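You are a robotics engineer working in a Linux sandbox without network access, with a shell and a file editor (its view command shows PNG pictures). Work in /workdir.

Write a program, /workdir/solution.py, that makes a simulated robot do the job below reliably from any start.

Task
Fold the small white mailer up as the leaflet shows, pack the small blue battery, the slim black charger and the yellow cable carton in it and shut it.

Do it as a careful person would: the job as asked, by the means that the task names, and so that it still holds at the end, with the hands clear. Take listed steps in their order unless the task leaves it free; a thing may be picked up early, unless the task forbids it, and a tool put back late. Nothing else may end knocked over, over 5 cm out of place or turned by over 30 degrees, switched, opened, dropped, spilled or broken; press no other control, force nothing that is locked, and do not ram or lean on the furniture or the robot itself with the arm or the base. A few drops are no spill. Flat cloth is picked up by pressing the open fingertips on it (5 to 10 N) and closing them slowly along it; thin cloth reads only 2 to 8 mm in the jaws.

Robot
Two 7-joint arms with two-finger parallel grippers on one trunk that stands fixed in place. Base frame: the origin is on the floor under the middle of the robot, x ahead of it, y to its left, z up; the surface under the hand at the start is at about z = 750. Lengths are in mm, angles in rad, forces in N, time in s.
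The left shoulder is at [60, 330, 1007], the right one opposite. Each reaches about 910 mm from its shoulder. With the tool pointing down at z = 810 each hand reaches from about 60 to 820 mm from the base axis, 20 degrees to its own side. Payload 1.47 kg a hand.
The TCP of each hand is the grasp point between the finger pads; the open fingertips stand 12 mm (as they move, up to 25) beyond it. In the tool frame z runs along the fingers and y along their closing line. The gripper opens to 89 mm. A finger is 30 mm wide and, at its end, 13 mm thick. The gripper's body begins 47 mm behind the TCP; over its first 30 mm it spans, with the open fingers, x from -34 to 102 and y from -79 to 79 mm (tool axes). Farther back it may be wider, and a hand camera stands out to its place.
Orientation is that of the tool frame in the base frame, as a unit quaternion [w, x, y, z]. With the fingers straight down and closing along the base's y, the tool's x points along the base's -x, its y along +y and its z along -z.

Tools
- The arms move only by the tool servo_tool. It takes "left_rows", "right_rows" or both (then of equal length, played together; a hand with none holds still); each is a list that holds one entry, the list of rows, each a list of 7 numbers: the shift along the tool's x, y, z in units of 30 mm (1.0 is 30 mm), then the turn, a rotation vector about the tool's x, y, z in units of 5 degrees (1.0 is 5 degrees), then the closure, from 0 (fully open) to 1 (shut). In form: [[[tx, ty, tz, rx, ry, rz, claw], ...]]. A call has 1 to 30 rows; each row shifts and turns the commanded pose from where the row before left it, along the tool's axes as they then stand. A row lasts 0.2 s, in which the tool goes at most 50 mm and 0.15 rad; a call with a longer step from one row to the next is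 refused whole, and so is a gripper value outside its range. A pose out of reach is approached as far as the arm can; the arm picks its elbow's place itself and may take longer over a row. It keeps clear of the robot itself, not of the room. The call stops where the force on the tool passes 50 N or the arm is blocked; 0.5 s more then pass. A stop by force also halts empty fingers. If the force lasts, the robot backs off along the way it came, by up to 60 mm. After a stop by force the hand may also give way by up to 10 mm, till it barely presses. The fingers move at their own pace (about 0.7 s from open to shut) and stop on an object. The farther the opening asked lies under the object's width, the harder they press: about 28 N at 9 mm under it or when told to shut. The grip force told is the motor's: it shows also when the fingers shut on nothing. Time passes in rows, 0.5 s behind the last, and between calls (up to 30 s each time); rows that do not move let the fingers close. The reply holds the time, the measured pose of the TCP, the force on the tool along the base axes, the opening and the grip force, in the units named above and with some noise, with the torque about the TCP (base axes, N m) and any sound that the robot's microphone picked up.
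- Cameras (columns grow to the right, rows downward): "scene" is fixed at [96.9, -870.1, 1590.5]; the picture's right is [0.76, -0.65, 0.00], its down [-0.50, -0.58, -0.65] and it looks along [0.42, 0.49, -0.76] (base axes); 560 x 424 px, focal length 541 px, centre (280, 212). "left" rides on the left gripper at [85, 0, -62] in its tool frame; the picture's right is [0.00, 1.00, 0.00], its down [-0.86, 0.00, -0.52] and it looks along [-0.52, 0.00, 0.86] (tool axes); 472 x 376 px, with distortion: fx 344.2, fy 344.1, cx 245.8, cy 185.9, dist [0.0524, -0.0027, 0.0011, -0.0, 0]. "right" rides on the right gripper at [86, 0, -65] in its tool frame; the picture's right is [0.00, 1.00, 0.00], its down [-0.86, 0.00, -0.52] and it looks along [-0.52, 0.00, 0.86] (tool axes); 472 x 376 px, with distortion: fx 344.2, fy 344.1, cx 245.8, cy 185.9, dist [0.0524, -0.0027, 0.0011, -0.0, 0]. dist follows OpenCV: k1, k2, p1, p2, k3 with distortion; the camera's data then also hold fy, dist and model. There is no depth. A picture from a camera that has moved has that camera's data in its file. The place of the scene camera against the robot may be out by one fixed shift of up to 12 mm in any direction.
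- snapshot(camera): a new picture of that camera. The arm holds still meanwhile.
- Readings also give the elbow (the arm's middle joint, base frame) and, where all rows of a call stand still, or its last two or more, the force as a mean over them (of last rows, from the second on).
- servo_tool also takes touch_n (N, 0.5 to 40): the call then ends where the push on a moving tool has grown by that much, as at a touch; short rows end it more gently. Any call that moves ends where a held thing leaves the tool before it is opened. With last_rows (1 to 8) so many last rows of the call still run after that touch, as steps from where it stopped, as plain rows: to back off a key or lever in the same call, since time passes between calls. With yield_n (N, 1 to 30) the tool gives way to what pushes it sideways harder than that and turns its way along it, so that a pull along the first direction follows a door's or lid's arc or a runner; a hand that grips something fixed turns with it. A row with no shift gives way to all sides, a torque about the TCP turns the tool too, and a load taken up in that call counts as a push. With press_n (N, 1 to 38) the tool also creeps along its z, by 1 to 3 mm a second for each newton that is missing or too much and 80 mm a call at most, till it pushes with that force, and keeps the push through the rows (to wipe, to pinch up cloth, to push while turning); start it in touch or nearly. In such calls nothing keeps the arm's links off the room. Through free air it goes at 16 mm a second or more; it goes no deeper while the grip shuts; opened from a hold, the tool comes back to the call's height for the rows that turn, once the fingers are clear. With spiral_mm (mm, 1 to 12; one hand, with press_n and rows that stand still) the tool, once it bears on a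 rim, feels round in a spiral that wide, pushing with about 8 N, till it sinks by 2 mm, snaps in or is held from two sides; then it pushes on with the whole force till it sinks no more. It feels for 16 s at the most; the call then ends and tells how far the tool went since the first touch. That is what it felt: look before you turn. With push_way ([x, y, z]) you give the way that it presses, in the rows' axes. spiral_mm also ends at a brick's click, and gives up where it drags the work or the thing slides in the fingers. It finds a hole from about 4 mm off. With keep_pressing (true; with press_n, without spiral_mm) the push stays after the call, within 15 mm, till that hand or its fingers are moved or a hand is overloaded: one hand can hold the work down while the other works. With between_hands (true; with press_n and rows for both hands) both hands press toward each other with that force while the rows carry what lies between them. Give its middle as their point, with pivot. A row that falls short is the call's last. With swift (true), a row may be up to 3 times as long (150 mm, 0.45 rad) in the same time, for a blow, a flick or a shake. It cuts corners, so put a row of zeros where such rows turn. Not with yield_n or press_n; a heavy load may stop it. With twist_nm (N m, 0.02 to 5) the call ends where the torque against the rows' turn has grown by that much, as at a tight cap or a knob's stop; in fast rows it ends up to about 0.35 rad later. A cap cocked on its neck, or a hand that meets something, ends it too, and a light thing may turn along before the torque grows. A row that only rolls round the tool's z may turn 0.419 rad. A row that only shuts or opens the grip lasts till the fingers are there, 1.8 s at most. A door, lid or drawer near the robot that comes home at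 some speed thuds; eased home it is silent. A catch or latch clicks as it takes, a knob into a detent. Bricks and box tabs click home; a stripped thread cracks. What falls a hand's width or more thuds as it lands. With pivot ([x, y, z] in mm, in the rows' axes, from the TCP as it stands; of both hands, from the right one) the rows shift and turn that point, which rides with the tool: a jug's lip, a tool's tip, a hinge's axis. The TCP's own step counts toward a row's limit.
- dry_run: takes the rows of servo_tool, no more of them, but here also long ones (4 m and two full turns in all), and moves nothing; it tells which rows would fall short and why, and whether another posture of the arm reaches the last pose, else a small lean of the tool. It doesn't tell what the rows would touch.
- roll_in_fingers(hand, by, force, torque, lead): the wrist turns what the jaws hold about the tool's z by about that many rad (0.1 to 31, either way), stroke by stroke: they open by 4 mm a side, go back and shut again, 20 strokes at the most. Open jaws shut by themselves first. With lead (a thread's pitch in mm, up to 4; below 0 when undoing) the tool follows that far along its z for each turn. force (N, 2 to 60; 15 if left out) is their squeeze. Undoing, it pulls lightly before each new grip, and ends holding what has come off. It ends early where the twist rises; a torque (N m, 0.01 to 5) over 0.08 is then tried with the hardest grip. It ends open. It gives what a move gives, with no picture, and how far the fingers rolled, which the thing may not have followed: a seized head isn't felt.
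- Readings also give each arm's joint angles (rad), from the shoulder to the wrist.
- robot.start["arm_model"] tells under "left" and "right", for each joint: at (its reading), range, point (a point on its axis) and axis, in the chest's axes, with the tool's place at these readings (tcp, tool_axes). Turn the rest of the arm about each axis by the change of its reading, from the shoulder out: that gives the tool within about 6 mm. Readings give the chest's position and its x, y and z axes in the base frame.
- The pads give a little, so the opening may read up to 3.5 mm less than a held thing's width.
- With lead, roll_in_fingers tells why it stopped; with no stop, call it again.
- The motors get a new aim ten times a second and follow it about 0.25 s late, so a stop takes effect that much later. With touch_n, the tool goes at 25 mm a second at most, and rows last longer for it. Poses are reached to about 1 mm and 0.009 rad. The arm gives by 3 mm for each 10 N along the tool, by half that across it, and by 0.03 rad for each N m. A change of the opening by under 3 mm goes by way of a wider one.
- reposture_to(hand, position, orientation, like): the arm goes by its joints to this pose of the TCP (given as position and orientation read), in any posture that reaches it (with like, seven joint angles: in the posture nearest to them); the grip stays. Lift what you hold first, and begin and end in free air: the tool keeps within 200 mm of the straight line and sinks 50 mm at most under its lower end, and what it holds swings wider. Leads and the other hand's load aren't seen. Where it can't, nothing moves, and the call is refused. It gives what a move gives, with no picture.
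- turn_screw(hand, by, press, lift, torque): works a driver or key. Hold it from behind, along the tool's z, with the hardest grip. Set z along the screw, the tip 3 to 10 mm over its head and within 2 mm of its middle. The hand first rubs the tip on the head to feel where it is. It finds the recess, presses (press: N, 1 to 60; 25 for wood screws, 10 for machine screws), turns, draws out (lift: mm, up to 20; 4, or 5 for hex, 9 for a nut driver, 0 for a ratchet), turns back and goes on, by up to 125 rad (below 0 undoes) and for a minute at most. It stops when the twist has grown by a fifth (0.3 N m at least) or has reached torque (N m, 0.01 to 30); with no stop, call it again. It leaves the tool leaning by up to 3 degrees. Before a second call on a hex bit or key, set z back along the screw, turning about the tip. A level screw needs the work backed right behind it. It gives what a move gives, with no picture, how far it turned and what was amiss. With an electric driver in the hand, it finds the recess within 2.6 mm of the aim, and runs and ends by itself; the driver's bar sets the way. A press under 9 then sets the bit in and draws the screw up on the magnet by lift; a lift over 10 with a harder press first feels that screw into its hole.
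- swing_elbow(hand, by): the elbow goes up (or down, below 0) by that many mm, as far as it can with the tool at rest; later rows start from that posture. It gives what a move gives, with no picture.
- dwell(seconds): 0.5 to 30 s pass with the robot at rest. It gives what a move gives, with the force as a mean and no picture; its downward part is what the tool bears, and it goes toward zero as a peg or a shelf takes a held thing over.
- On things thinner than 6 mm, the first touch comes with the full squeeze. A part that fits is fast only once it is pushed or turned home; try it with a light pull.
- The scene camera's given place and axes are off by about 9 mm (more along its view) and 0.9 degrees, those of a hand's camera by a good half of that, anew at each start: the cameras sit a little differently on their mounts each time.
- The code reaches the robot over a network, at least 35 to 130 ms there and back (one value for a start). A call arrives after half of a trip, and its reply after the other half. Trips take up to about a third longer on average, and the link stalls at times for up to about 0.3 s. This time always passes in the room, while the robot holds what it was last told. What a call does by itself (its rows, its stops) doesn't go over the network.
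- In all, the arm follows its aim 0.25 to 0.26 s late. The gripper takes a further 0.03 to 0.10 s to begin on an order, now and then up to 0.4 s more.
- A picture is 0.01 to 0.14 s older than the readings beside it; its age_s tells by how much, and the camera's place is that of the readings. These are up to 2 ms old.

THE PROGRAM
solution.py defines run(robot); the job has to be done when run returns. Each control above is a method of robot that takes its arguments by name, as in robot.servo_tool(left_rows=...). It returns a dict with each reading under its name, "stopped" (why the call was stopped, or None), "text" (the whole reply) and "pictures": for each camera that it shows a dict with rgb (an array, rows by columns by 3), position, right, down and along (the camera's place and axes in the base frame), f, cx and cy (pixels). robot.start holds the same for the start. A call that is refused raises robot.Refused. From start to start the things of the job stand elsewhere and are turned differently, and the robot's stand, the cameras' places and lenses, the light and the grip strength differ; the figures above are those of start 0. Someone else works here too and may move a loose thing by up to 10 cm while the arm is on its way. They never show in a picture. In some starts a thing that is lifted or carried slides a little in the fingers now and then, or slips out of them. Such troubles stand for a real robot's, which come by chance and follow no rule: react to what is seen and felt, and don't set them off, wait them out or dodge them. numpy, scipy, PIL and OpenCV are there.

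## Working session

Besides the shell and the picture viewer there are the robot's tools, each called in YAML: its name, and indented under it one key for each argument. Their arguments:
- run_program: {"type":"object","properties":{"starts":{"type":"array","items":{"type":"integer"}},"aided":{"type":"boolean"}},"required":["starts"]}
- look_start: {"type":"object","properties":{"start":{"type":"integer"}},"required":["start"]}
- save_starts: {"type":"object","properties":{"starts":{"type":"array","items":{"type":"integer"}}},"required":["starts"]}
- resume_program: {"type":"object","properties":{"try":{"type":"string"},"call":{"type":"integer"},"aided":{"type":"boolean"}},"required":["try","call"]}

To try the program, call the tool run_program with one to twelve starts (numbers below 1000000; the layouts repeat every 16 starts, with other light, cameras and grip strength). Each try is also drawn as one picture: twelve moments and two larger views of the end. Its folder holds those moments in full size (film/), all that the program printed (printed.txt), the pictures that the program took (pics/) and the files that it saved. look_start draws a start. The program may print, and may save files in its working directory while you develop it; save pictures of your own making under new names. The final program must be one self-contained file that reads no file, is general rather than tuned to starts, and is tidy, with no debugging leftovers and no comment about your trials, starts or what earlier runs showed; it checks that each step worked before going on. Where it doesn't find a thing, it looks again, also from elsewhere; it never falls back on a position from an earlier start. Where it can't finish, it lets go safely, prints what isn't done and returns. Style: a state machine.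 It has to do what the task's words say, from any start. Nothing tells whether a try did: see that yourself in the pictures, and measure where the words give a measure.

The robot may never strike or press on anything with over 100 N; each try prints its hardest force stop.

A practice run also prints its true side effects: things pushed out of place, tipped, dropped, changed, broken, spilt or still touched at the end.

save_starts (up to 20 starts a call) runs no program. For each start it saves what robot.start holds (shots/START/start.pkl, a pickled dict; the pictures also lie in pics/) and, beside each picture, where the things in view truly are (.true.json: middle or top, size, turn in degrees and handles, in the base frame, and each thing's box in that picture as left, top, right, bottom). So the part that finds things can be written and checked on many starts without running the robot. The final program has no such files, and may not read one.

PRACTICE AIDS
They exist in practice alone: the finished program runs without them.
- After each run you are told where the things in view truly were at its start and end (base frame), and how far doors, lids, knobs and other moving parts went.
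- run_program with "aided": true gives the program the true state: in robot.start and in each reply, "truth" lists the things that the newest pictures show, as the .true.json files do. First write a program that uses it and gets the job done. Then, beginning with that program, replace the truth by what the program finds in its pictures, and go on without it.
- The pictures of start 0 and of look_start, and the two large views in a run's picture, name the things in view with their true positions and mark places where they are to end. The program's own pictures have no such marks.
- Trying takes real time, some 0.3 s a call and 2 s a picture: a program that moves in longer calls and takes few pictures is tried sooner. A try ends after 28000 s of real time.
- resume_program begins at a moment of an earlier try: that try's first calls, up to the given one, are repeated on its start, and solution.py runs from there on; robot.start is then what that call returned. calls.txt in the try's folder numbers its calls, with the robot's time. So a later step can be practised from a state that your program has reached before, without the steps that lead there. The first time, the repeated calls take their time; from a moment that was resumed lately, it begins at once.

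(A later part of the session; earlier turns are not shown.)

```bash
cd /workdir; cat dev/a_base.py
```

```text
"""Folds the small white mailer, packs the battery, the charger and the cable carton, and shuts it.

Lengths are in mm, angles in degrees, forces in N.  Most moves are written in the mailer's frame:
its origin lies on the table under the middle of the floor, x runs towards the right wall and
y towards the lid.  Azimuths count from x.  Moves are written for the right hand and mirrored
for the left.  Card springs back, so each crease is folded further than it is to stay.
"""
import itertools
import math
import re
from collections import namedtuple

import cv2
import numpy as np
from scipy.spatial.transform import Rotation
import time #D
_log = open('log.txt', 'w') #D
STOP = None #D
def log(*a): print(*a, file=_log, flush=True) #D

X, Y, Z = np.eye(3)
LEFT, RIGHT = HANDS = ('left', 'right')
SIDE = {LEFT: -1, RIGHT: 1}
OTHER = {LEFT: RIGHT, RIGHT: LEFT}
SHOULDER = {LEFT: np.array([60., 330., 1007.]), RIGHT: np.array([60., -330., 1007.])}
TABLE = 750.
FULL_OPENING = 88.9
TIP = (15., 8.3)                      # half sizes of the shut fingertips
CAMERA, GAZE = np.array([85., 0., -63.]), np.array([-0.52, 0., 0.86])   # in the tool's axes
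WRIST = 247.                          # its distance behind the TCP
REACH = 680.                          # of the wrist, with the elbow still well bent
BRISK = dict(step=48., turn=0.14)      # the most that a row shifts and turns (rad)
ELBOW_OUT = 400.                      # the room's wall may be near


class Trouble(Exception):
    """A step did not work.  `back_to` names an earlier step that has to be done again."""

    def __init__(self, message, back_to=None):
        super().__init__(message)
        self.back_to = back_to


# ---------------------------------------------------------------- geometry

def vec(*values):
    return np.array(values, float)


def norm(v):
    return float(np.linalg.norm(v))


def sind(angle):
    return math.sin(math.radians(angle))


def cosd(angle):
    return math.cos(math.radians(angle))


def wrap(angle):
    return (angle + 180) % 360 - 180


def heading(v):
    return math.degrees(math.atan2(v[1], v[0]))


def flat(azimuth):
    return vec(cosd(azimuth), sind(azimuth), 0)


def expm(rotvec):
    return cv2.Rodrigues(np.asarray(rotvec, float))[0]


def logm(R):
    return Rotation.from_matrix(R).as_rotvec()


def rot(axis, angle):
    return expm(axis / norm(axis) * math.radians(angle))


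def ramp(x, low, high):
    """0 at `low`, 1 at `high`, level beyond."""
    return np.clip((x - low) / (high - low), 0, 1)


class Frame(namedtuple('Frame', 'x y yaw')):
    """A place on the table."""

    @property
    def origin(self):
        return vec(self.x, self.y, TABLE)

    @property
    def axes(self):
        return rot(Z, self.yaw)

    def world(self, points):
        return points @ self.axes.T + self.origin

    def local(self, points):
        return (points - self.origin) @ self.axes


BASE = Frame(0., 0., 0.)


# ---------------------------------------------------------------- hand poses

Way = namedtuple('Way', 'p R claw rows')   # a pose to pass, the closure and the least number of rows


def claw_for(width):
    return 1 - width / FULL_OPENING


def tip_length(claw):
    """How far the fingertips stand beyond the TCP."""
    return float(np.interp(claw, np.linspace(0, 1, 9), [12.1, 16.4, 19.6, 22.0, 23.8, 24.9, 25.4, 25.2, 24.4]))


def grip(camera, lean_to=0., lean=0.):
    """Fingers down with the camera towards one azimuth, then the hand leant towards another."""
    x = flat(camera)
    return rot(flat(lean_to + 90), lean) @ np.column_stack([x, np.cross(-Z, x), -Z])


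def lean_and_camera(R):
    """The reverse of `grip`: the lean as a rotation vector, and the camera's azimuth."""
    axis = np.cross(-Z, R[:, 2])
    lean = axis / norm(axis) * math.atan2(norm(axis), -R[2, 2]) if norm(axis) > 1e-9 else np.zeros(3)
    return lean, heading(expm(-lean) @ R[:, 0])


def tip_at(point, R, width=0., rows=1):
    claw = claw_for(width)
    return Way(vec(*point) - R[:, 2] * tip_length(claw), R, claw, rows)


def corner(point, R, towards, rows=1):
    """Shut fingers with that edge of their tip which lies `towards` a direction at `point`."""
    return tip_at(vec(*point) - R[:, 0] * math.copysign(TIP[0], R[:, 0] @ towards), R, rows=rows)


def viewing(point, R, distance, width=0.):
    """The hand's camera looks at `point` from this distance."""
    return Way(vec(*point) - R @ (CAMERA + distance * GAZE), R, claw_for(width), 1)


def moved(way, *shift):
    return way._replace(p=way.p + vec(*shift))


def drawn_back(way, distance):
    return way._replace(p=way.p - distance * way.R[:, 2])


def turned(way, point, R):
    return way._replace(p=point + R @ (way.p - point), R=R @ way.R)


def slow(way, rows):
    return way._replace(rows=rows)


def mirrored(way, side):
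    if side > 0:
        return way
    mirror = np.diag([-1., 1, 1])
    return way._replace(p=mirror @ way.p, R=mirror @ way.R @ np.diag([1., -1, 1]))


# ---------------------------------------------------------------- motion

class Arm:
    """Foresees an arm's joint angles: it follows the tool with the least joint motion."""

    def __init__(self, model, chest):
        self.model = {key: np.array(value, float) for key, value in model.items()}
        self.chest = vec(*chest)
        self.shoulder = self.chest + self.model['point'][0]

    def forward(self, q):
        """The tool's position and axes, the joints' points, and the Jacobian."""
        model, R, shift, axes, points = self.model, np.eye(3), self.chest, [], []
        for axis, point, turn in zip(model['axis'], model['point'], q - model['at']):
            axes.append(R @ axis)
            points.append(R @ point + shift)
            step = expm(axis * turn)
            shift, R = shift + R @ (point - step @ point), R @ step
        p, axes, points = R @ model['tcp'] + shift, np.array(axes), np.array(points)
        return p, R @ model['tool_axes'].T, points, np.r_[np.cross(axes, p - points).T / 300, axes.T]

    def follow(self, q, p, R, joints=np.ones(7)):
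        """The joint angles for a pose near by, if only some joints may move."""
        for _ in range(2):
            at, axes, _, J = self.forward(q)
            J = J * joints
            step = J.T @ np.linalg.solve(J @ J.T + 1e-4 * np.eye(6), np.r_[(p - at) / 300, logm(R @ axes.T)])
            q = q + step / max(1., abs(step).max() / 0.5)
        return q

    def posture(self, p, R):
        """The joint angles that suit a pose: the elbow up, and turned inwards where it would stand out."""
        q, level = vec(self.model['at'][0], 0, 0, 1.9, 0, 1.2, 0), vec(1, 1, 0, 1, 1, 1, 1)
        q[0] += math.radians(wrap(heading(p - self.shoulder) - heading(self.forward(q)[0] - self.shoulder))) \
            * self.model['axis'][0, 2]
        at, axes = self.forward(q)[:2]
        (lean, camera), goal_lean = lean_and_camera(axes), lean_and_camera(R)[0]
        for t in (0.25, 0.5, 0.75, 1.):
            q = self.follow(q, at + t * (p - at), expm(lean + t * (goal_lean - lean)) @ grip(camera), level)
        q[6] += logm(self.forward(q)[1].T @ R)[2] * np.sign(self.model['axis'][6] @ self.model['tool_axes'][2])
        q = self.follow(q, p, R, level)
        q[6] = (q[6] + 3.25) % math.tau - 3.25
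        while q[1] < 0 and q[2] < 0.7 and q[6] > -2.9 and abs(self.elbow(q)[1]) > ELBOW_OUT - 35:
            q = self.follow(q + vec(-0.15, 0, 0.15, 0, 0, 0, 0), p, R, level)
        return q

    def ease(self, p, R):
        """How far, roughly in mm, a pose keeps from the arm's limits; and the arm's elbow, wrist and tool there."""
        q = self.posture(p, R)
        at, _, points, _ = self.forward(q)
        wrist = p - WRIST * R[:, 2]
        return min(640 - norm(points[5] - points[0]) - 5 * norm(at - p),
                   300 * (2.93 - q[3]), 200 * (q[5] - 0.15), 150 * (2.95 - abs(q[6])),
                   *(norm((wrist - shoulder)[:2]) - 190 for shoulder in SHOULDER.values())), \
            np.array([points[3], points[5], wrist, p])

    def elbow(self, q):
        return self.forward(q)[2][3]

    def stations(self, start, goal, tolerance):
        """Postures up to `goal`, so close together that the tool keeps to its straight line between them."""
        (p0, R0), (p1, R1) = self.forward(start)[:2], self.forward(goal)[:2]
        middle = (start + goal) / 2
        p, R = self.forward(middle)[:2]
        along = R0[:, 2] + R1[:, 2]
        tilt, off = np.cross(R[:, 2], along / norm(along)), (p0 + p1) / 2 - p
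        if norm(off) + 100 * norm(tilt) < tolerance or abs(goal - start).max() < 0.4:
            return [goal]
        middle = self.follow(middle, p + off, expm(tilt) @ R, vec(1, 1, 0, 1, 1, 1, 1))
        return self.stations(start, middle, tolerance * 1.1) + self.stations(middle, goal, tolerance * 1.1)


class Hands:
    """Moves both hands through poses given in `frame`, and tells their readings in it."""

    def __init__(self, robot):
        self.robot = robot
        self.reading = robot.start
        self.frame = BASE
        self.heard = ''
        self.arm = {h: Arm(robot.start['arm_model'][h], robot.start['chest position']) for h in HANDS}
        self.claw = {h: float(np.clip(claw_for(self.width(h)), 0, 1)) for h in HANDS}
        self.command = {h: self.measured(h) for h in HANDS}
        self.calls = 0; self.card = {}; self.mock = type(robot).__name__ == 'Fake'; globals()['BOT'] = self; self.truth = {} #D
        self.note(robot.start) #D
        for h in HANDS: #D
            if robot.start[h + '_gripper_force'] > 10: self.claw[h] = 1. #D
            if norm(self.force(h)) > 4: self.command[h] = (self.command[h][0] - self.give(h) @ self.force(h), self.command[h][1]) #D

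    def note(self, r): #D
        for t in r.get('truth', []): self.truth[t['name']] = t #D
    def say(self, tag, hs=HANDS, **card): #D
        self.card.update(card) #D
        if self.mock and self.robot.rec: self.robot.rec[-1]['tag'] = tag #D
        L = self.reading; f = lambda a: '(' + ' '.join('%.0f' % x for x in a) + ')' #D
        o = ' '.join(f"{''.join(w[0] for w in t['name'][19:].split())}={t['now']:.0f}" for t in sorted(L.get('truth', []), key=lambda t: t['name']) if 'now' in t and 'mailer' in t['name'] and abs(t['now']) > 2) #D
        for t in L.get('truth', []): #D
            if t['name'] == 'small white mailer': o += f" M{f(self.frame.local(vec(*t['centre'])))} y{wrap(t['yaw'] - self.frame.yaw):.0f} t{t['tilt']}" #D
        for h in HANDS: #D
            a = [self.truth.get(f'small white mailer {h} {n}', {}).get('now', 0) for n in ('outer wall', 'wall top', 'inner wall')] #D
            if a[2] > 40 and a[1] < 80 or tag.startswith(('press', 'sq')) and a[2] > 40: a = np.cumsum(a); o += ' tab%s(%.1f %.1f)' % (h[0], 88.2 + sum(l * cosd(x) for l, x in zip((63.1, 6.8, 64), a)), 1.4 + sum(l * sind(x) for l, x in zip((63.1, 6.8, 64), a))) #D
        log(f'[{self.calls}] {tag} t={L["clock"]:.0f}', *[f'{h[0]}{f(self.tip(h))}F{f(self.force(h))}' + (f'w{self.width(h):.1f}' if self.width(h) > 0.5 else '') for h in hs], o) #D
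    def seen(self, place, angles, share, before): #D
        t = self.truth.get('small white mailer'); d = lambda a, b: '(%.1f %.1f %.1f)' % (*a.local(b.origin)[:2], wrap(b.yaw - a.yaw)) #D
        log(f'   [{self.calls}] look share {share:.2f} moved', d(before, place), 'at', np.round(place).tolist(), {k: round(angles[k]) for k in Eyes.SHAKY if k in angles}, 'err ' + d(Frame(*t['centre'][:2], t['yaw']), place) if t else '') #D
    def keep(self, kind, views, **more): #D
        if not self.mock: __import__('pickle').dump(dict(pictures=[(v.hand, v.picture, v.mount.copy()) for v in views], truth=self.truth, hands={h: (*self.measured(h), self.width(h)) for h in HANDS}, **more), open(f'{kind}_{self.calls:03d}.pkl', 'wb')) #D
    def cheat(self, name, place, share, period=360): #D
        t = self.truth.get(name) #D
        if not t: return place, share #D
        true = Frame(*t['centre'][:2], place.yaw + wrap((t['yaw'] - place.yaw) * 360 / period) * period / 360) #D
        if share < 0.56 or norm(true.origin - place.origin) + abs(true.yaw - place.yaw) > 6: log('   CHEAT'); return true, 1. #D
        return place, share #D
    def saw(self, thing, score, place): #D
        t = self.truth.get(thing.name) #D
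        log(f'   [{self.calls}] saw {thing.name} {score:.2f}', np.round(place).tolist(), 'err %.0f %.0f %.0f' % (place.x - t['centre'][0], place.y - t['centre'][1], wrap(2 * (place.yaw - t['yaw'])) / 2) if t else '') #D
    def measured(self, hand):
        return vec(*self.reading[hand + '_position']), \
            Rotation.from_quat(np.roll(self.reading[hand + '_orientation'], -1)).as_matrix()

    def joints(self, hand):
        return vec(*self.reading[hand + '_joint angles'])

    def width(self, hand):
        return self.reading[hand + '_width']

    def tip(self, hand):
        p, R = self.measured(hand)
        return self.frame.local(p + R[:, 2] * tip_length(claw_for(self.width(hand))))

    def force(self, hand):
        return vec(*self.reading.get(hand + '_mean force', self.reading[hand + '_ft_force'])) @ self.frame.axes

    def give(self, hand):
        """The arm's compliance in mm/N, which depends on how far it reaches out."""
        out = (self.command[hand][0] - SHOULDER[hand])[:2]
        k = 450 / norm(out)
        stiffness = [[1.72, 0, -0.95 * k ** 0.6], [0, 1.17 * k ** 0.9, 0], [-0.95 * k ** 0.6, 0, 2.11 * k]]
        axes = rot(Z, heading(out) - self.frame.yaw)
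        return axes @ np.linalg.inv(stiffness) @ axes.T

    def aim(self, hand, shift=(0, 0, 0), rows=1):
        """The pose that the hand was last told, shifted."""
        p, R = self.command[hand]
        return Way(self.frame.local(p) + vec(*shift), self.frame.axes.T @ R, self.claw[hand], rows)

    def risen(self, hand, height):
        return self.aim(hand, max(0., height - self.tip(hand)[2]) * Z)

    def unloaded(self, hand, shift=(0, 0, 0), rows=1):
        """The pose in which the hand stands where it does, but bears no load."""
        return self.aim(hand, self.give(hand) @ self.force(hand) + vec(*shift), rows)

    def bearing(self, hand, force):
        """The pose in which the hand would bear `force`."""
        shift = 0.9 * self.give(hand) @ (self.force(hand) - force)
        shift *= not self.mock #D
        return self.aim(hand, shift, max(2, math.ceil(norm(shift) / 3.5)))

    def interpolate(self, start, ways, step, turn):
        """One pose a row, in the base frame."""
        p, (lean, camera), poses = start[0], lean_and_camera(start[1]), []
        for way in ways:
            goal = self.frame.world(way.p)
            goal_lean, goal_camera = lean_and_camera(self.frame.axes @ way.R)

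            def between(t):
                return expm(lean + t * (goal_lean - lean)) @ grip(camera + t * wrap(goal_camera - camera))
            angle = 8 * max(norm(logm(between(t).T @ between(t + 1 / 8))) for t in (0, 3 / 8, 7 / 8))
            rows = max(way.rows, math.ceil(norm(goal - p) / step - 1e-6), math.ceil(angle / turn))
            poses += [(p + t * (goal - p), between(t), way.claw) for t in np.arange(1, rows + 1) / rows]
            p, lean, camera = goal, goal_lean, goal_camera
        return poses

    def play(self, poses, **options):
        """One call of the servo."""
        rows = {}
        for hand, path in poses.items():
            (p, R), steps = self.command[hand], []
            for next_p, next_R, claw in path:
                step = (*(next_p - p) @ R / 30, *np.degrees(logm(R.T @ next_R)) / 5, claw)
                steps.append([round(float(value), 5) for value in step])
                p, R = next_p, next_R
            rows[hand + '_rows'] = [steps]
        self.reading = self.robot.servo_tool(**rows, **options)
        self.heard += ' '.join(re.findall(r'heard:.*', self.reading['text']))
        self.calls += 1; self.note(self.reading) #D
        odd = [l for l in self.reading['text'].split('\n') if l.split(':')[0].replace('left_','').replace('right_','') not in ('clock','position','orientation','ft_force','torque','width','gripper_force','joint angles','elbow','chest position','chest axes','mean force','still pressing with') and 'stops so far' not in l and 'allow a turn' not in l and 'as much as was asked' not in l and l] #D
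        if odd and 'touch_n' not in options: log('   ODD', self.calls, [o.replace('approached as far as the arm can', '')[:150] for o in odd], [np.round(self.joints(h), 1).tolist() for h in HANDS] if 'reach' in str(odd) else '') #D
        if self.reading['left_elbow'][1] > 425 and LEFT in poses: log('   ELBOW', np.round(self.reading['left_elbow'])) #D
        stopped = self.reading['stopped'] or ('out of reach' in self.reading['text'] and 'out of reach')
        for hand in HANDS if stopped else poses:
            p, R = self.measured(hand)
            if hand in poses:
                aim, turn, self.claw[hand] = poses[hand][-1]
            if stopped:
                self.command[hand] = p, R
                continue
            if norm(self.reading[hand + '_ft_force']) < 2.5:   # in free air the reading shows how the aim has drifted
                aim = aim + min(0.7, 0.1 + norm(aim - self.command[hand][0]) / 150) * (p - aim)
                turn = expm(0.5 * logm(R @ turn.T)) @ turn
            self.command[hand] = aim, turn
        return stopped

    def go(self, ways, step=40., turn=0.13, **options):
        """Plays the hands' ways together.  Returns whether a touch that was asked for ended them."""
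        todo = {hand: self.interpolate(self.command[hand], path, step, turn) for hand, path in ways.items() if path}
        remaining = max(map(len, todo.values()), default=0)
        todo = {hand: poses + poses[-1:] * (remaining - len(poses)) for hand, poses in todo.items()}
        while remaining:
            count, before = min(remaining, 30), {hand: (*self.command[hand], self.claw[hand]) for hand in HANDS}
            stopped = self.play({hand: poses[:count] for hand, poses in todo.items()}, **options)
            if stopped and 'held thing' in stopped:
                # Card that glides along a finger is reported as lost; the steps' own checks tell a real loss.
                row = re.search(r'row (\d+)', self.reading['text'])
                count = min(count, max(1, int(row.group(1)) - 1)) if row else count
                self.take_up({hand: todo[hand][count - 1] if hand in todo else before[hand] for hand in HANDS})
                self.heard += ' lost'
            elif stopped:
                if 'touch_n' in options and 'reach' not in stopped:
                    return True
                raise Trouble(f'the arm stopped ({stopped})')
            todo = {hand: poses[count:] for hand, poses in todo.items()}
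            remaining -= count
        return False

    def take_up(self, poses):
        """A stop relaxes both hands; this brings them back to their aims."""
        for _ in range(3):
            stopped = self.play({
                hand: self.interpolate(self.command[hand], [Way(self.frame.local(p), self.frame.axes.T @ R, claw, 4)], math.inf, math.inf)
                for hand, (p, R, claw) in poses.items()})
            if not stopped:
                return
            if 'held thing' not in stopped:
                break
        raise Trouble(f'the arm stopped ({stopped})')

    def move(self, hand, *ways, **options):
        return self.go({hand: list(ways)}, **options)

    def in_reach(self, hand, way):
        """The way, shifted level until the wrist is neither too far from its shoulder nor too near either."""
        for name, shoulder in SHOULDER.items():
            x, y, z = self.frame.world(way.p - WRIST * way.R[:, 2]) - shoulder
            distance = math.hypot(x, y)
            allowed = np.clip(distance, 205, math.sqrt(REACH ** 2 - z ** 2) if name == hand else math.inf)
            way = way._replace(p=way.p + (allowed / distance - 1) * vec(x, y, 0) @ self.frame.axes)
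        return way

    def wanders(self, hand, ways):
        """Whether the servo would leave the arm in an awkward posture, or swing its elbow out on the way."""
        arm, q = self.arm[hand], self.joints(hand)
        limit = max(ELBOW_OUT, abs(arm.elbow(q)[1]) + 1)
        for p, R, _ in self.interpolate(self.command[hand], ways, *BRISK.values()):
            q = arm.follow(q, p, R)
            if abs(arm.elbow(q)[1]) > limit:
                return True
        return abs(q - arm.posture(p, R)).max() > 0.5

    def by_joints(self, hand, way):
        """Goes to a pose and into the posture that suits it."""
        arm, goal = self.arm[hand], (self.frame.world(way.p), self.frame.axes @ way.R)
        if abs(way.claw - self.claw[hand]) > 0.01:
            self.move(hand, self.aim(hand)._replace(claw=way.claw))
        height = max(0., min(self.tip(hand)[2], way.p[2]))
        stations = arm.stations(self.joints(hand), arm.posture(*goal), 8 + height / 6)
        for q in stations:
            p, R = goal if q is stations[-1] else arm.forward(q)[:2]
            self.reading = self.robot.reposture_to(
                hand=hand, position=p.tolist(), orientation=np.roll(Rotation.from_matrix(R).as_quat(), 1).tolist(),
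                like=np.clip(q, *arm.model['range'].T).tolist())
            self.command[hand] = self.measured(hand)
            self.calls += 1; self.note(self.reading); abs(q - self.joints(hand)).max() > 0.2 and log('   POSTURE', np.degrees(q).round(), np.degrees(self.joints(hand)).round()) #D
            if self.reading['stopped']:
                raise Trouble(f"the arm stopped ({self.reading['stopped']})")

    def travel(self, ways):
        """Brisk moves through free air, one hand after the other."""
        for hand, path in ways.items():
            plain = []
            for way in (self.in_reach(hand, way) for way in path):
                if not self.wanders(hand, plain + [way]):
                    plain.append(way)
                    continue
                self.move(hand, *plain, **BRISK)
                plain = []
                try:
                    self.by_joints(hand, way)
                except self.robot.Refused as why:
                    log('   REFUSED', why) #D
                    plain = [way]
            self.move(hand, *plain, **BRISK)

    def press(self, hand, force):
        """Builds up a downward push in two steps."""
        for share in (0.75, 1.):
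            self.move(hand, self.bearing(hand, share * force * Z))
```

```bash
cd /workdir; cat dev/b_eyes.py
```

```text
# ---------------------------------------------------------------- the mailer and the things

CARD = 2.8
CREASE = 51.6      # of the front and the back wall, from the middle of the floor
WALL = 62.7
LID = 99.6
RIM = 66.          # height of the folded side walls
SIDE_WALL = 84.8   # their middle

Panel = namedtuple('Panel', 'parent hinge axis outline')


def mailer_panels():
    """The panels as they lie in the flat blank, parents first."""
    def symmetric(half):
        return half + [(-x, y) for x, y in reversed(half)]

    panels = {
        'floor': Panel(None, (0, 0), X, symmetric([(88.2, -CREASE), (88.2, CREASE)])),
        'front': Panel('floor', (0, -CREASE), -X,
                       symmetric([(84.7, -CREASE), (84.7, -114.4), (10.5, -114.4), (7.4, -107), (0.5, -104)])),
        'back': Panel('floor', (0, CREASE), X, symmetric([(84.7, CREASE), (84.7, 114.4)])),
        'lid': Panel('back', (0, 114.4), X, symmetric([(77.3, 114.4), (77.3, 214)])),
        'flap': Panel('lid', (0, 214), X, symmetric([(72, 214), (72, 250), (69, 260), (62, 266.5), (52, 269)]))}
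    ear = [(84.7, 54.3), (130, 54.3), (132.5, 57), (132.5, 95.5), (107.5, 110.3), (84.7, 111.3)]
    wing = [(77.3, 116.5), (88, 118), (100, 124), (112, 134), (122, 146), (130.5, 159), (130.5, 186.5), (77.3, 205)]
    for hand, side in SIDE.items():
        for name, parent, outline in (
                ('outer', 'floor', [(88.2, -52), (151.3, -52), (151.3, 52), (88.2, 52)]),
                ('top', hand + ' outer', [(151.3, -48.5), (158.1, -48.5), (158.1, 48.5), (151.3, 48.5)]),
                ('inner', hand + ' top', [(158.1, -48.2), (217.7, -45.3), (217.7, 45.3), (158.1, 48.2)]),
                ('front ear', 'front', [(x, -y) for x, y in ear]),
                ('back ear', 'back', ear),
                ('wing', 'lid', wing)):
            panels[f'{hand} {name}'] = Panel(parent, (side * outline[0][0], 0), -side * Y,
                                             [(side * x, y) for x, y in outline])
    return panels


PANELS = mailer_panels()


def folded(angles):
    """Each panel's outline and normal with the creases at these angles."""
    tipped = rot(-X, angles.get('tipped', 0.))   # the lid's weight can tip the floor up about its back crease
    placed, faces = {None: (tipped, CREASE * (Y - tipped @ Y))}, {}
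    for name, panel in PANELS.items():
        R, shift = placed[panel.parent]
        turn, hinge = rot(panel.axis, angles.get(name, 0.)), vec(*panel.hinge, CARD / 2)
        R, shift = placed[name] = R @ turn, R @ (hinge - turn @ hinge) + shift
        faces[name] = np.array([vec(*point, CARD / 2) for point in panel.outline]) @ R.T + shift, R[:, 2]
    return faces


Thing = namedtuple('Thing', 'name colour width length height label')   # label: the width of the print on its top
BATTERY = Thing('small blue battery', 'blue', 55., 71., 19., 42.)
CHARGER = Thing('slim black charger', 'black', 36., 56., 16., 10.)
CARTON = Thing('yellow cable carton', 'yellow', 40., 75., 16., 12.)


# ---------------------------------------------------------------- sight

def paleness(colours):
    """About 1 for card, and 0.5 for the table."""
    return colours[..., 2] / colours[..., 1]


class View:
    """A hand camera's picture.  `mount` corrects the camera's given place: a shift and a turn in its own axes."""

    def __init__(self, hand, picture, mount):
        self.hand, self.picture, self.mount = hand, picture, mount
        self.axes = np.array([picture['right'], picture['down'], picture['along']], float).T
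        self.rgb = cv2.GaussianBlur(np.asarray(picture['rgb'], np.float32), (0, 0), 0.7) + 2
        red, green, blue = cv2.split(self.rgb)
        self.pale = paleness(self.rgb)
        wood = (self.pale < 0.62) & (green > 30)
        self.level = float(np.median(green[wood])) if wood.sum() > 2000 else 0.6 * float(np.median(green))
        lit = ramp(green / self.level, 0.45, 0.65)
        self.card = ramp(self.pale, 0.66, 0.78) * ramp(self.pale, 1.35, 1.2) * lit
        self.table = ramp(self.pale, 0.72, 0.6) * ramp(green / self.level, 0.3, 0.45) * ramp(red / green, 0.95, 1.05)

    def is_table(self, colours):
        return (paleness(colours) < 0.68) & (colours[..., 0] > colours[..., 1]) & (colours[..., 1] > 0.2 * self.level)

    @property
    def eye(self):
        return vec(*self.picture['position']) + self.axes @ self.mount[:3]

    def project(self, points):
        picture = self.picture
        seen = (points - self.eye) @ (self.axes @ expm(self.mount[3:] / 400))
        depth = np.maximum(seen[..., 2], 1.)
        x, y = np.clip(seen[..., 0] / depth, -3, 3), np.clip(seen[..., 1] / depth, -3, 3)
        k1, k2, p1, p2, k3 = picture.get('dist', (0, 0, 0, 0, 0))
        r2 = x * x + y * y
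        near = np.minimum(r2, 1.)
        gain = 1 + near * (k1 + near * (k2 + near * k3))
        x, y = x * gain + 2 * p1 * x * y + p2 * (r2 + 2 * x * x), y * gain + p1 * (r2 + 2 * y * y) + 2 * p2 * x * y
        return np.stack([picture['cx'] + picture['f'] * x, picture['cy'] + picture.get('fy', picture['f']) * y], -1)

    @staticmethod
    def sample(image, pixels):
        """The image at a two-dimensional array of pixels; 0 outside of it."""
        return cv2.remap(np.asarray(image, np.float32), pixels.astype(np.float32), None, cv2.INTER_LINEAR)

    def plan(self, image, middle, cells, cell, height=0.):
        """The image laid on the table: a square map whose rows run along the base's x."""
        steps = np.arange(-cells, cells + 1) * cell
        x, y = np.meshgrid(middle[0] + steps, middle[1] + steps, indexing='ij')
        return self.sample(image, self.project(np.stack([x, y, np.full_like(x, TABLE + height)], -1)))

    def on_table(self, points):
        """The places on the table that the points hide."""
        eye = self.eye
        return eye + (points - eye) * (eye[2] - TABLE) / np.maximum(eye[2] - points[..., 2:], 20)

    def mask(self, outlines):
        mask = np.zeros(self.pale.shape, np.uint8)
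        for outline in outlines:
            cv2.fillPoly(mask, [np.round(8 * self.project(outline)).astype(np.int32)], 1, shift=3)
        return mask

    def smoothed(self, image, how, place, length):
        """The image without its dark (how: closing) or bright (opening) details under this length at a place."""
        size = 1 + 2 * round(length / 2 * self.picture['f'] / norm(vec(*place[:2], TABLE) - self.eye))
        return cv2.morphologyEx(np.asarray(image, np.float32), how, np.ones((size, size)))

    def colour(self, name, place, packed):
        """How much each pixel looks like one of the things, as it lies on the table or in the mailer."""
        red, green, blue = cv2.split(self.rgb)
        bluish = ramp((blue - red) / self.level, 0.18, 0.33)
        if name == 'blue':
            return bluish
        if name == 'black':
            shade, grey = green / self.smoothed(green, cv2.MORPH_CLOSE, place, 55), ramp(self.pale, 0.62, 0.76) * (1 - bluish)
            if packed:
                return grey * ramp(shade, 0.7, 0.5)
            return np.maximum(grey * ramp(green / self.level, 1.3, 1.1), ramp(shade, 0.5, 0.35) * (1 - bluish))
        yellowish = ramp(self.pale, 0.66, 0.56)
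        if packed:
            return yellowish
        wood = self.pale < 0.66
        chroma = np.where(wood, green - blue, np.median((green - blue)[wood]) if wood.any() else 1.)
        around = self.smoothed(self.smoothed(chroma, cv2.MORPH_CLOSE, place, 10), cv2.MORPH_OPEN, place, 55)
        return yellowish * ramp(chroma / (around + 1), 1.1, 1.3)


def search(views, images, outlines, middle, span, yaws, cell, ring):
    """Lays a thing's silhouette on the table at all places and yaws, and returns the best score and place.

    `images(view)` gives the evidence for lying inside the silhouette and in a ring around it.
    """
    reach = max(np.abs(outline[:, :2]).max() for outline in outlines)
    half, cells = int((1.5 * reach + 40 + ring) / cell), int(span / cell)
    maps = [[view.plan(image, middle, half + cells, cell) for image in images(view)] for view in views]
    disc = cv2.getStructuringElement(cv2.MORPH_ELLIPSE, (2 * round(ring / cell) + 1,) * 2)
    best = (-math.inf, None)
    for yaw in yaws:
        frame, scores = Frame(*middle[:2], yaw), 0.
        for view, (within, around) in zip(views, maps):
            inside = np.zeros((2 * half + 1,) * 2, np.uint8)
            for outline in outlines:
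                points = (view.on_table(frame.world(outline)) - frame.origin)[:, 1::-1] / cell + half
                cv2.fillPoly(inside, [np.round(8 * points).astype(np.int32)], 1, shift=3)
            for image, shape in ((within, inside), (around, cv2.dilate(inside, disc) - inside)):
                weights = shape.astype(np.float32) / max(1, int(shape.sum()))
                scores = scores + cv2.matchTemplate(image, weights, cv2.TM_CCORR) / (2 * len(views))
        index = np.unravel_index(scores.argmax(), scores.shape)
        if scores[index] > best[0]:
            best = float(scores[index]), Frame(*(vec(*middle[:2]) + (vec(*index) - cells) * cell), yaw)
    return best


class Eyes:
    """Finds the mailer and the things with the hand cameras, which it first calibrates on the flat blank."""

    SHAKY = {'front': 6., 'back': 10., 'lid': 8., 'tipped': 10.}   # creases whose angle is fitted too, and how far it may be off

    def __init__(self, robot):
        self.robot = robot
        self.mount = {hand: np.zeros(6) for hand in HANDS}

    def view(self, hand, reply=None):
        reply = reply or self.robot.snapshot(camera=hand)
        BOT.note(reply); BOT.calls += 'clock' not in reply #D
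        return View(hand, reply['pictures'][hand], self.mount[hand])

    @staticmethod
    def rim(view, frame, faces, spacing=6.):
        """Points along the outermost edges of the panels as the camera sees them, and which way these run."""
        eye, points, along = frame.local(view.eye), [], []
        for outline, normal in faces.values():
            runs = np.roll(outline, -1, 0) - outline
            sight = np.cross(runs, outline - eye)
            faces_out = np.sign((sight * (outline - outline.mean(0))).sum(1) * (sight @ normal))
            for start, run in zip(outline + np.outer(faces_out, normal) * CARD / 2, runs):
                count = max(1, int(norm(run) / spacing + 1e-6))
                points.append(start + (np.arange(count)[:, None] + 0.5) / count * run)
                along.append(np.tile(run / norm(run), (count, 1)))
        return frame.world(np.vstack(points)), np.vstack(along) @ frame.axes.T

    def edges(self, view, frame, faces, reach):
        """Looks across the expected silhouette for the step from card to table.

        Returns which points of the rim found it, their outward normals and the step's pixels, and
        how many points could have found it.
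        """
        points, along = self.rim(view, frame, faces)
        pixels = view.project(points)
        tangent = view.project(points + along) - pixels
        tangent /= np.linalg.norm(tangent, axis=1, keepdims=True) + 1e-9
        normal = tangent[:, ::-1] * (1, -1)
        mask = view.mask(frame.world(outline + way * CARD / 2 * up) for outline, up in faces.values() for way in (-1, 1))
        across = vec(-4, -2.5, 2.5, 4)[:, None]
        covered = view.sample(mask, pixels[:, None] + normal[:, None] * across).reshape(-1, 2, 2).mean(2)
        normal *= np.where(covered[:, :1] > covered[:, 1:], 1, -1)
        size = vec(*mask.shape[::-1])
        chosen = np.flatnonzero((covered.max(1) > 0.9) & (covered.min(1) < 0.1) & (abs(pixels - size / 2) < size / 2 - 6).all(1))
        if not len(chosen):
            return chosen, normal[:0], pixels[:0], 0
        pixels, normal, tangent = pixels[chosen], normal[chosen], tangent[chosen]
        offsets = np.arange(-reach - 5, reach + 5.1, 0.5)
        line = pixels[:, None] + normal[:, None] * offsets[:, None]
        colours = sum(view.sample(view.rgb, line + k * tangent[:, None]) for k in (-2, -1, 0, 1, 2)) / 5 + 0.1
        bands = cv2.blur(colours, (5, 1))
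        inside, outside = bands[:, 4:-16], bands[:, 16:-4]
        step = (paleness(inside) - paleness(outside)) * (paleness(inside) > 0.62) * view.is_table(outside) \
            * (inside[..., 1] > 0.35 * view.level)
        contrast = (inside - outside) / np.linalg.norm(inside - outside + 1e-3, axis=2, keepdims=True)
        slope = ((colours[:, 8:-12] - colours[:, 12:-8]) * contrast).sum(2) * (step > np.maximum(0.13, 0.7 * step.max(1, keepdims=True)))
        peak = np.clip(slope.argmax(1), 1, slope.shape[1] - 2)
        before, at, after = (slope[np.arange(len(peak)), peak + k] for k in (-1, 0, 1))
        found = (at > 0) & (at >= before) & (at >= after)
        offset = offsets[peak + 10] + 0.25 * (after - before) / np.maximum(2 * at - before - after, 1e-6)
        visible = view.is_table(bands[:, [len(offsets) // 2 - 8, len(offsets) // 2 + 8]]).any(1)
        self.expected = chosen[visible] #D
        return chosen[found], normal[found], (pixels + normal * offset[:, None])[found], int((visible | found).sum())

    def fit(self, views, frame, angles, calibrate=False, reaches=(20, 12, 7, 4, 3)):
        """Moves the model's silhouette onto the one seen.  Returns the place, the angles and the matching share."""
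        shaky = [name for name in self.SHAKY if angles.get('back' if name == 'lid' else name)]
        hands = sorted({view.hand for view in views}) if calibrate else []
        values = np.r_[frame, 0., [angles.get(name, 0.) for name in shaky], np.ravel([self.mount[h] for h in hands])]
        prior = np.r_[values[:4 + len(shaky)], np.zeros(6 * len(hands))]
        slack = 0.3 if angles.get('left outer') else 1.   # a folded side steadies the walls
        spread = np.r_[8, 8, 4, 0.4, [slack * self.SHAKY[name] for name in shaky], [3, 3, 9, 2.5, 2.5, 2.5] * len(hands)]

        def model(values):
            for hand, mount in zip(hands, values[4 + len(shaky):].reshape(-1, 6)):
                self.mount[hand][:] = mount
            bent = {**angles, **dict(zip(shaky, values[4:]))}
            return Frame(*values[:3]), folded(bent), bent

        def misses(values, seen):
            place, faces, _ = model(values)
            return np.concatenate([((view.project(self.rim(view, place, faces)[0][chosen]) - pixels) * normal).sum(1)
                                   for view, (chosen, normal, pixels, _) in zip(views, seen)]) + values[3]

        for reach in reaches:
            seen = [self.edges(view, *model(values)[:2], reach) for view in views]
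            miss = misses(values, seen)
            if len(miss) < 15:
                return frame, angles, 0.
            slope = np.array([(misses(values + 0.1 * change, seen) - miss) / 0.1 for change in np.eye(len(values))]).T
            update = np.zeros(len(values))
            for scale in (reach, reach / 2, reach / 4, reach / 4):
                weight = 0.5 / (1 + ((miss + slope @ update) / scale) ** 2)
                update = np.linalg.solve(slope.T @ (slope * weight[:, None]) + np.diag(spread ** -2.),
                                         (prior - values) / spread ** 2 - slope.T @ (weight * miss))
            values = values + update
        miss = misses(values, seen)
        self.last = dict(seen=seen, miss=miss, grow=values[3]) #D
        place, _, bent = model(values)
        return place, bent, (abs(miss) < 1.8).sum() / max(40, sum(count for *_, count in seen))

    def find_mailer(self, views, angles, near=None):
        """Like `fit`, after a search around `near` or all over the table."""
        def images(view):
            return view.card - 2 * view.table, view.table - 0.2 * view.card

        outlines = [outline for outline, _ in folded(angles).values()]
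        yaws = near.yaw + np.arange(-48, 49, 4) if near else np.arange(0, 360, 6)
        place = search(views, images, outlines, near or (500, 30), 150 if near else 340, yaws, 8., 24)[1]
        place = search(views, images, outlines, place, 30, place.yaw + np.arange(-6, 7, 2), 3., 15)[1]
        return self.fit(views, place, angles)

    @staticmethod
    def stands_out(view, frame, angles, name, angle):
        """The share of card in the place that the mailer would take up besides, if a crease stood at this angle."""
        expected, unfolded = (view.mask(frame.world(outline) for outline, _ in folded(creases).values())
                              for creases in (angles, {**angles, name: angle}))
        place = unfolded > cv2.dilate(expected, np.ones((11, 11)))
        log('   stands out', name, place.sum(), view.card[place].sum().round(), view.table[place].sum().round()) #D
        return view.card[place].sum() / (view.card[place].sum() + view.table[place].sum() + 60)

    @staticmethod
    def table_edge(views, before):
        """The x of the table's front edge: a step from floor to table that all views place alike."""
        total = 0.
        for view in views:
            table, top, known = (view.plan(image, (330, 0), 100, 2.) for image in
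                                 (view.table, np.maximum(view.table, view.card), np.ones_like(view.table)))
            total = total + (table[4:] * (1 - top[:-4]) * (known[:-4] > 0.99)).mean(1)
        x = 134. + 2 * np.arange(len(total))
        total = np.convolve(total, np.ones(3), 'same') * (x < before)
        return x[total.argmax()] if total.max() > 0.4 else None

    @staticmethod
    def find_thing(views, thing, near, span, packed=False):
        """The score and the place of a thing; its width lies along the place's yaw."""
        def images(view):
            colour = view.colour(thing.colour, near, packed)
            whole = view.smoothed(colour, cv2.MORPH_CLOSE, near, thing.label)
            ground = (1 - colour) * (1 if packed else ramp(view.pale, 0.86, 0.74))
            return 2 * whole - 1, 2 * ground - 1

        top = np.array([(x * thing.width / 2, y * thing.length / 2, thing.height)
                        for x, y in ((-1, -1), (1, -1), (1, 1), (-1, 1))])
        low = top - thing.height * Z * (0.3 if thing is CARTON else 1)   # the carton's sides are as dark as the table
        outlines = [top] + [np.array([top[i - 1], top[i], low[i], low[i - 1]]) for i in range(4)]
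        place = search(views, images, outlines, near, span, range(0, 180, 12), 3., 9)[1]
        return search(views, images, outlines, place, 12, place.yaw + np.arange(-9, 9.1, 1.5), 1., 7)
```

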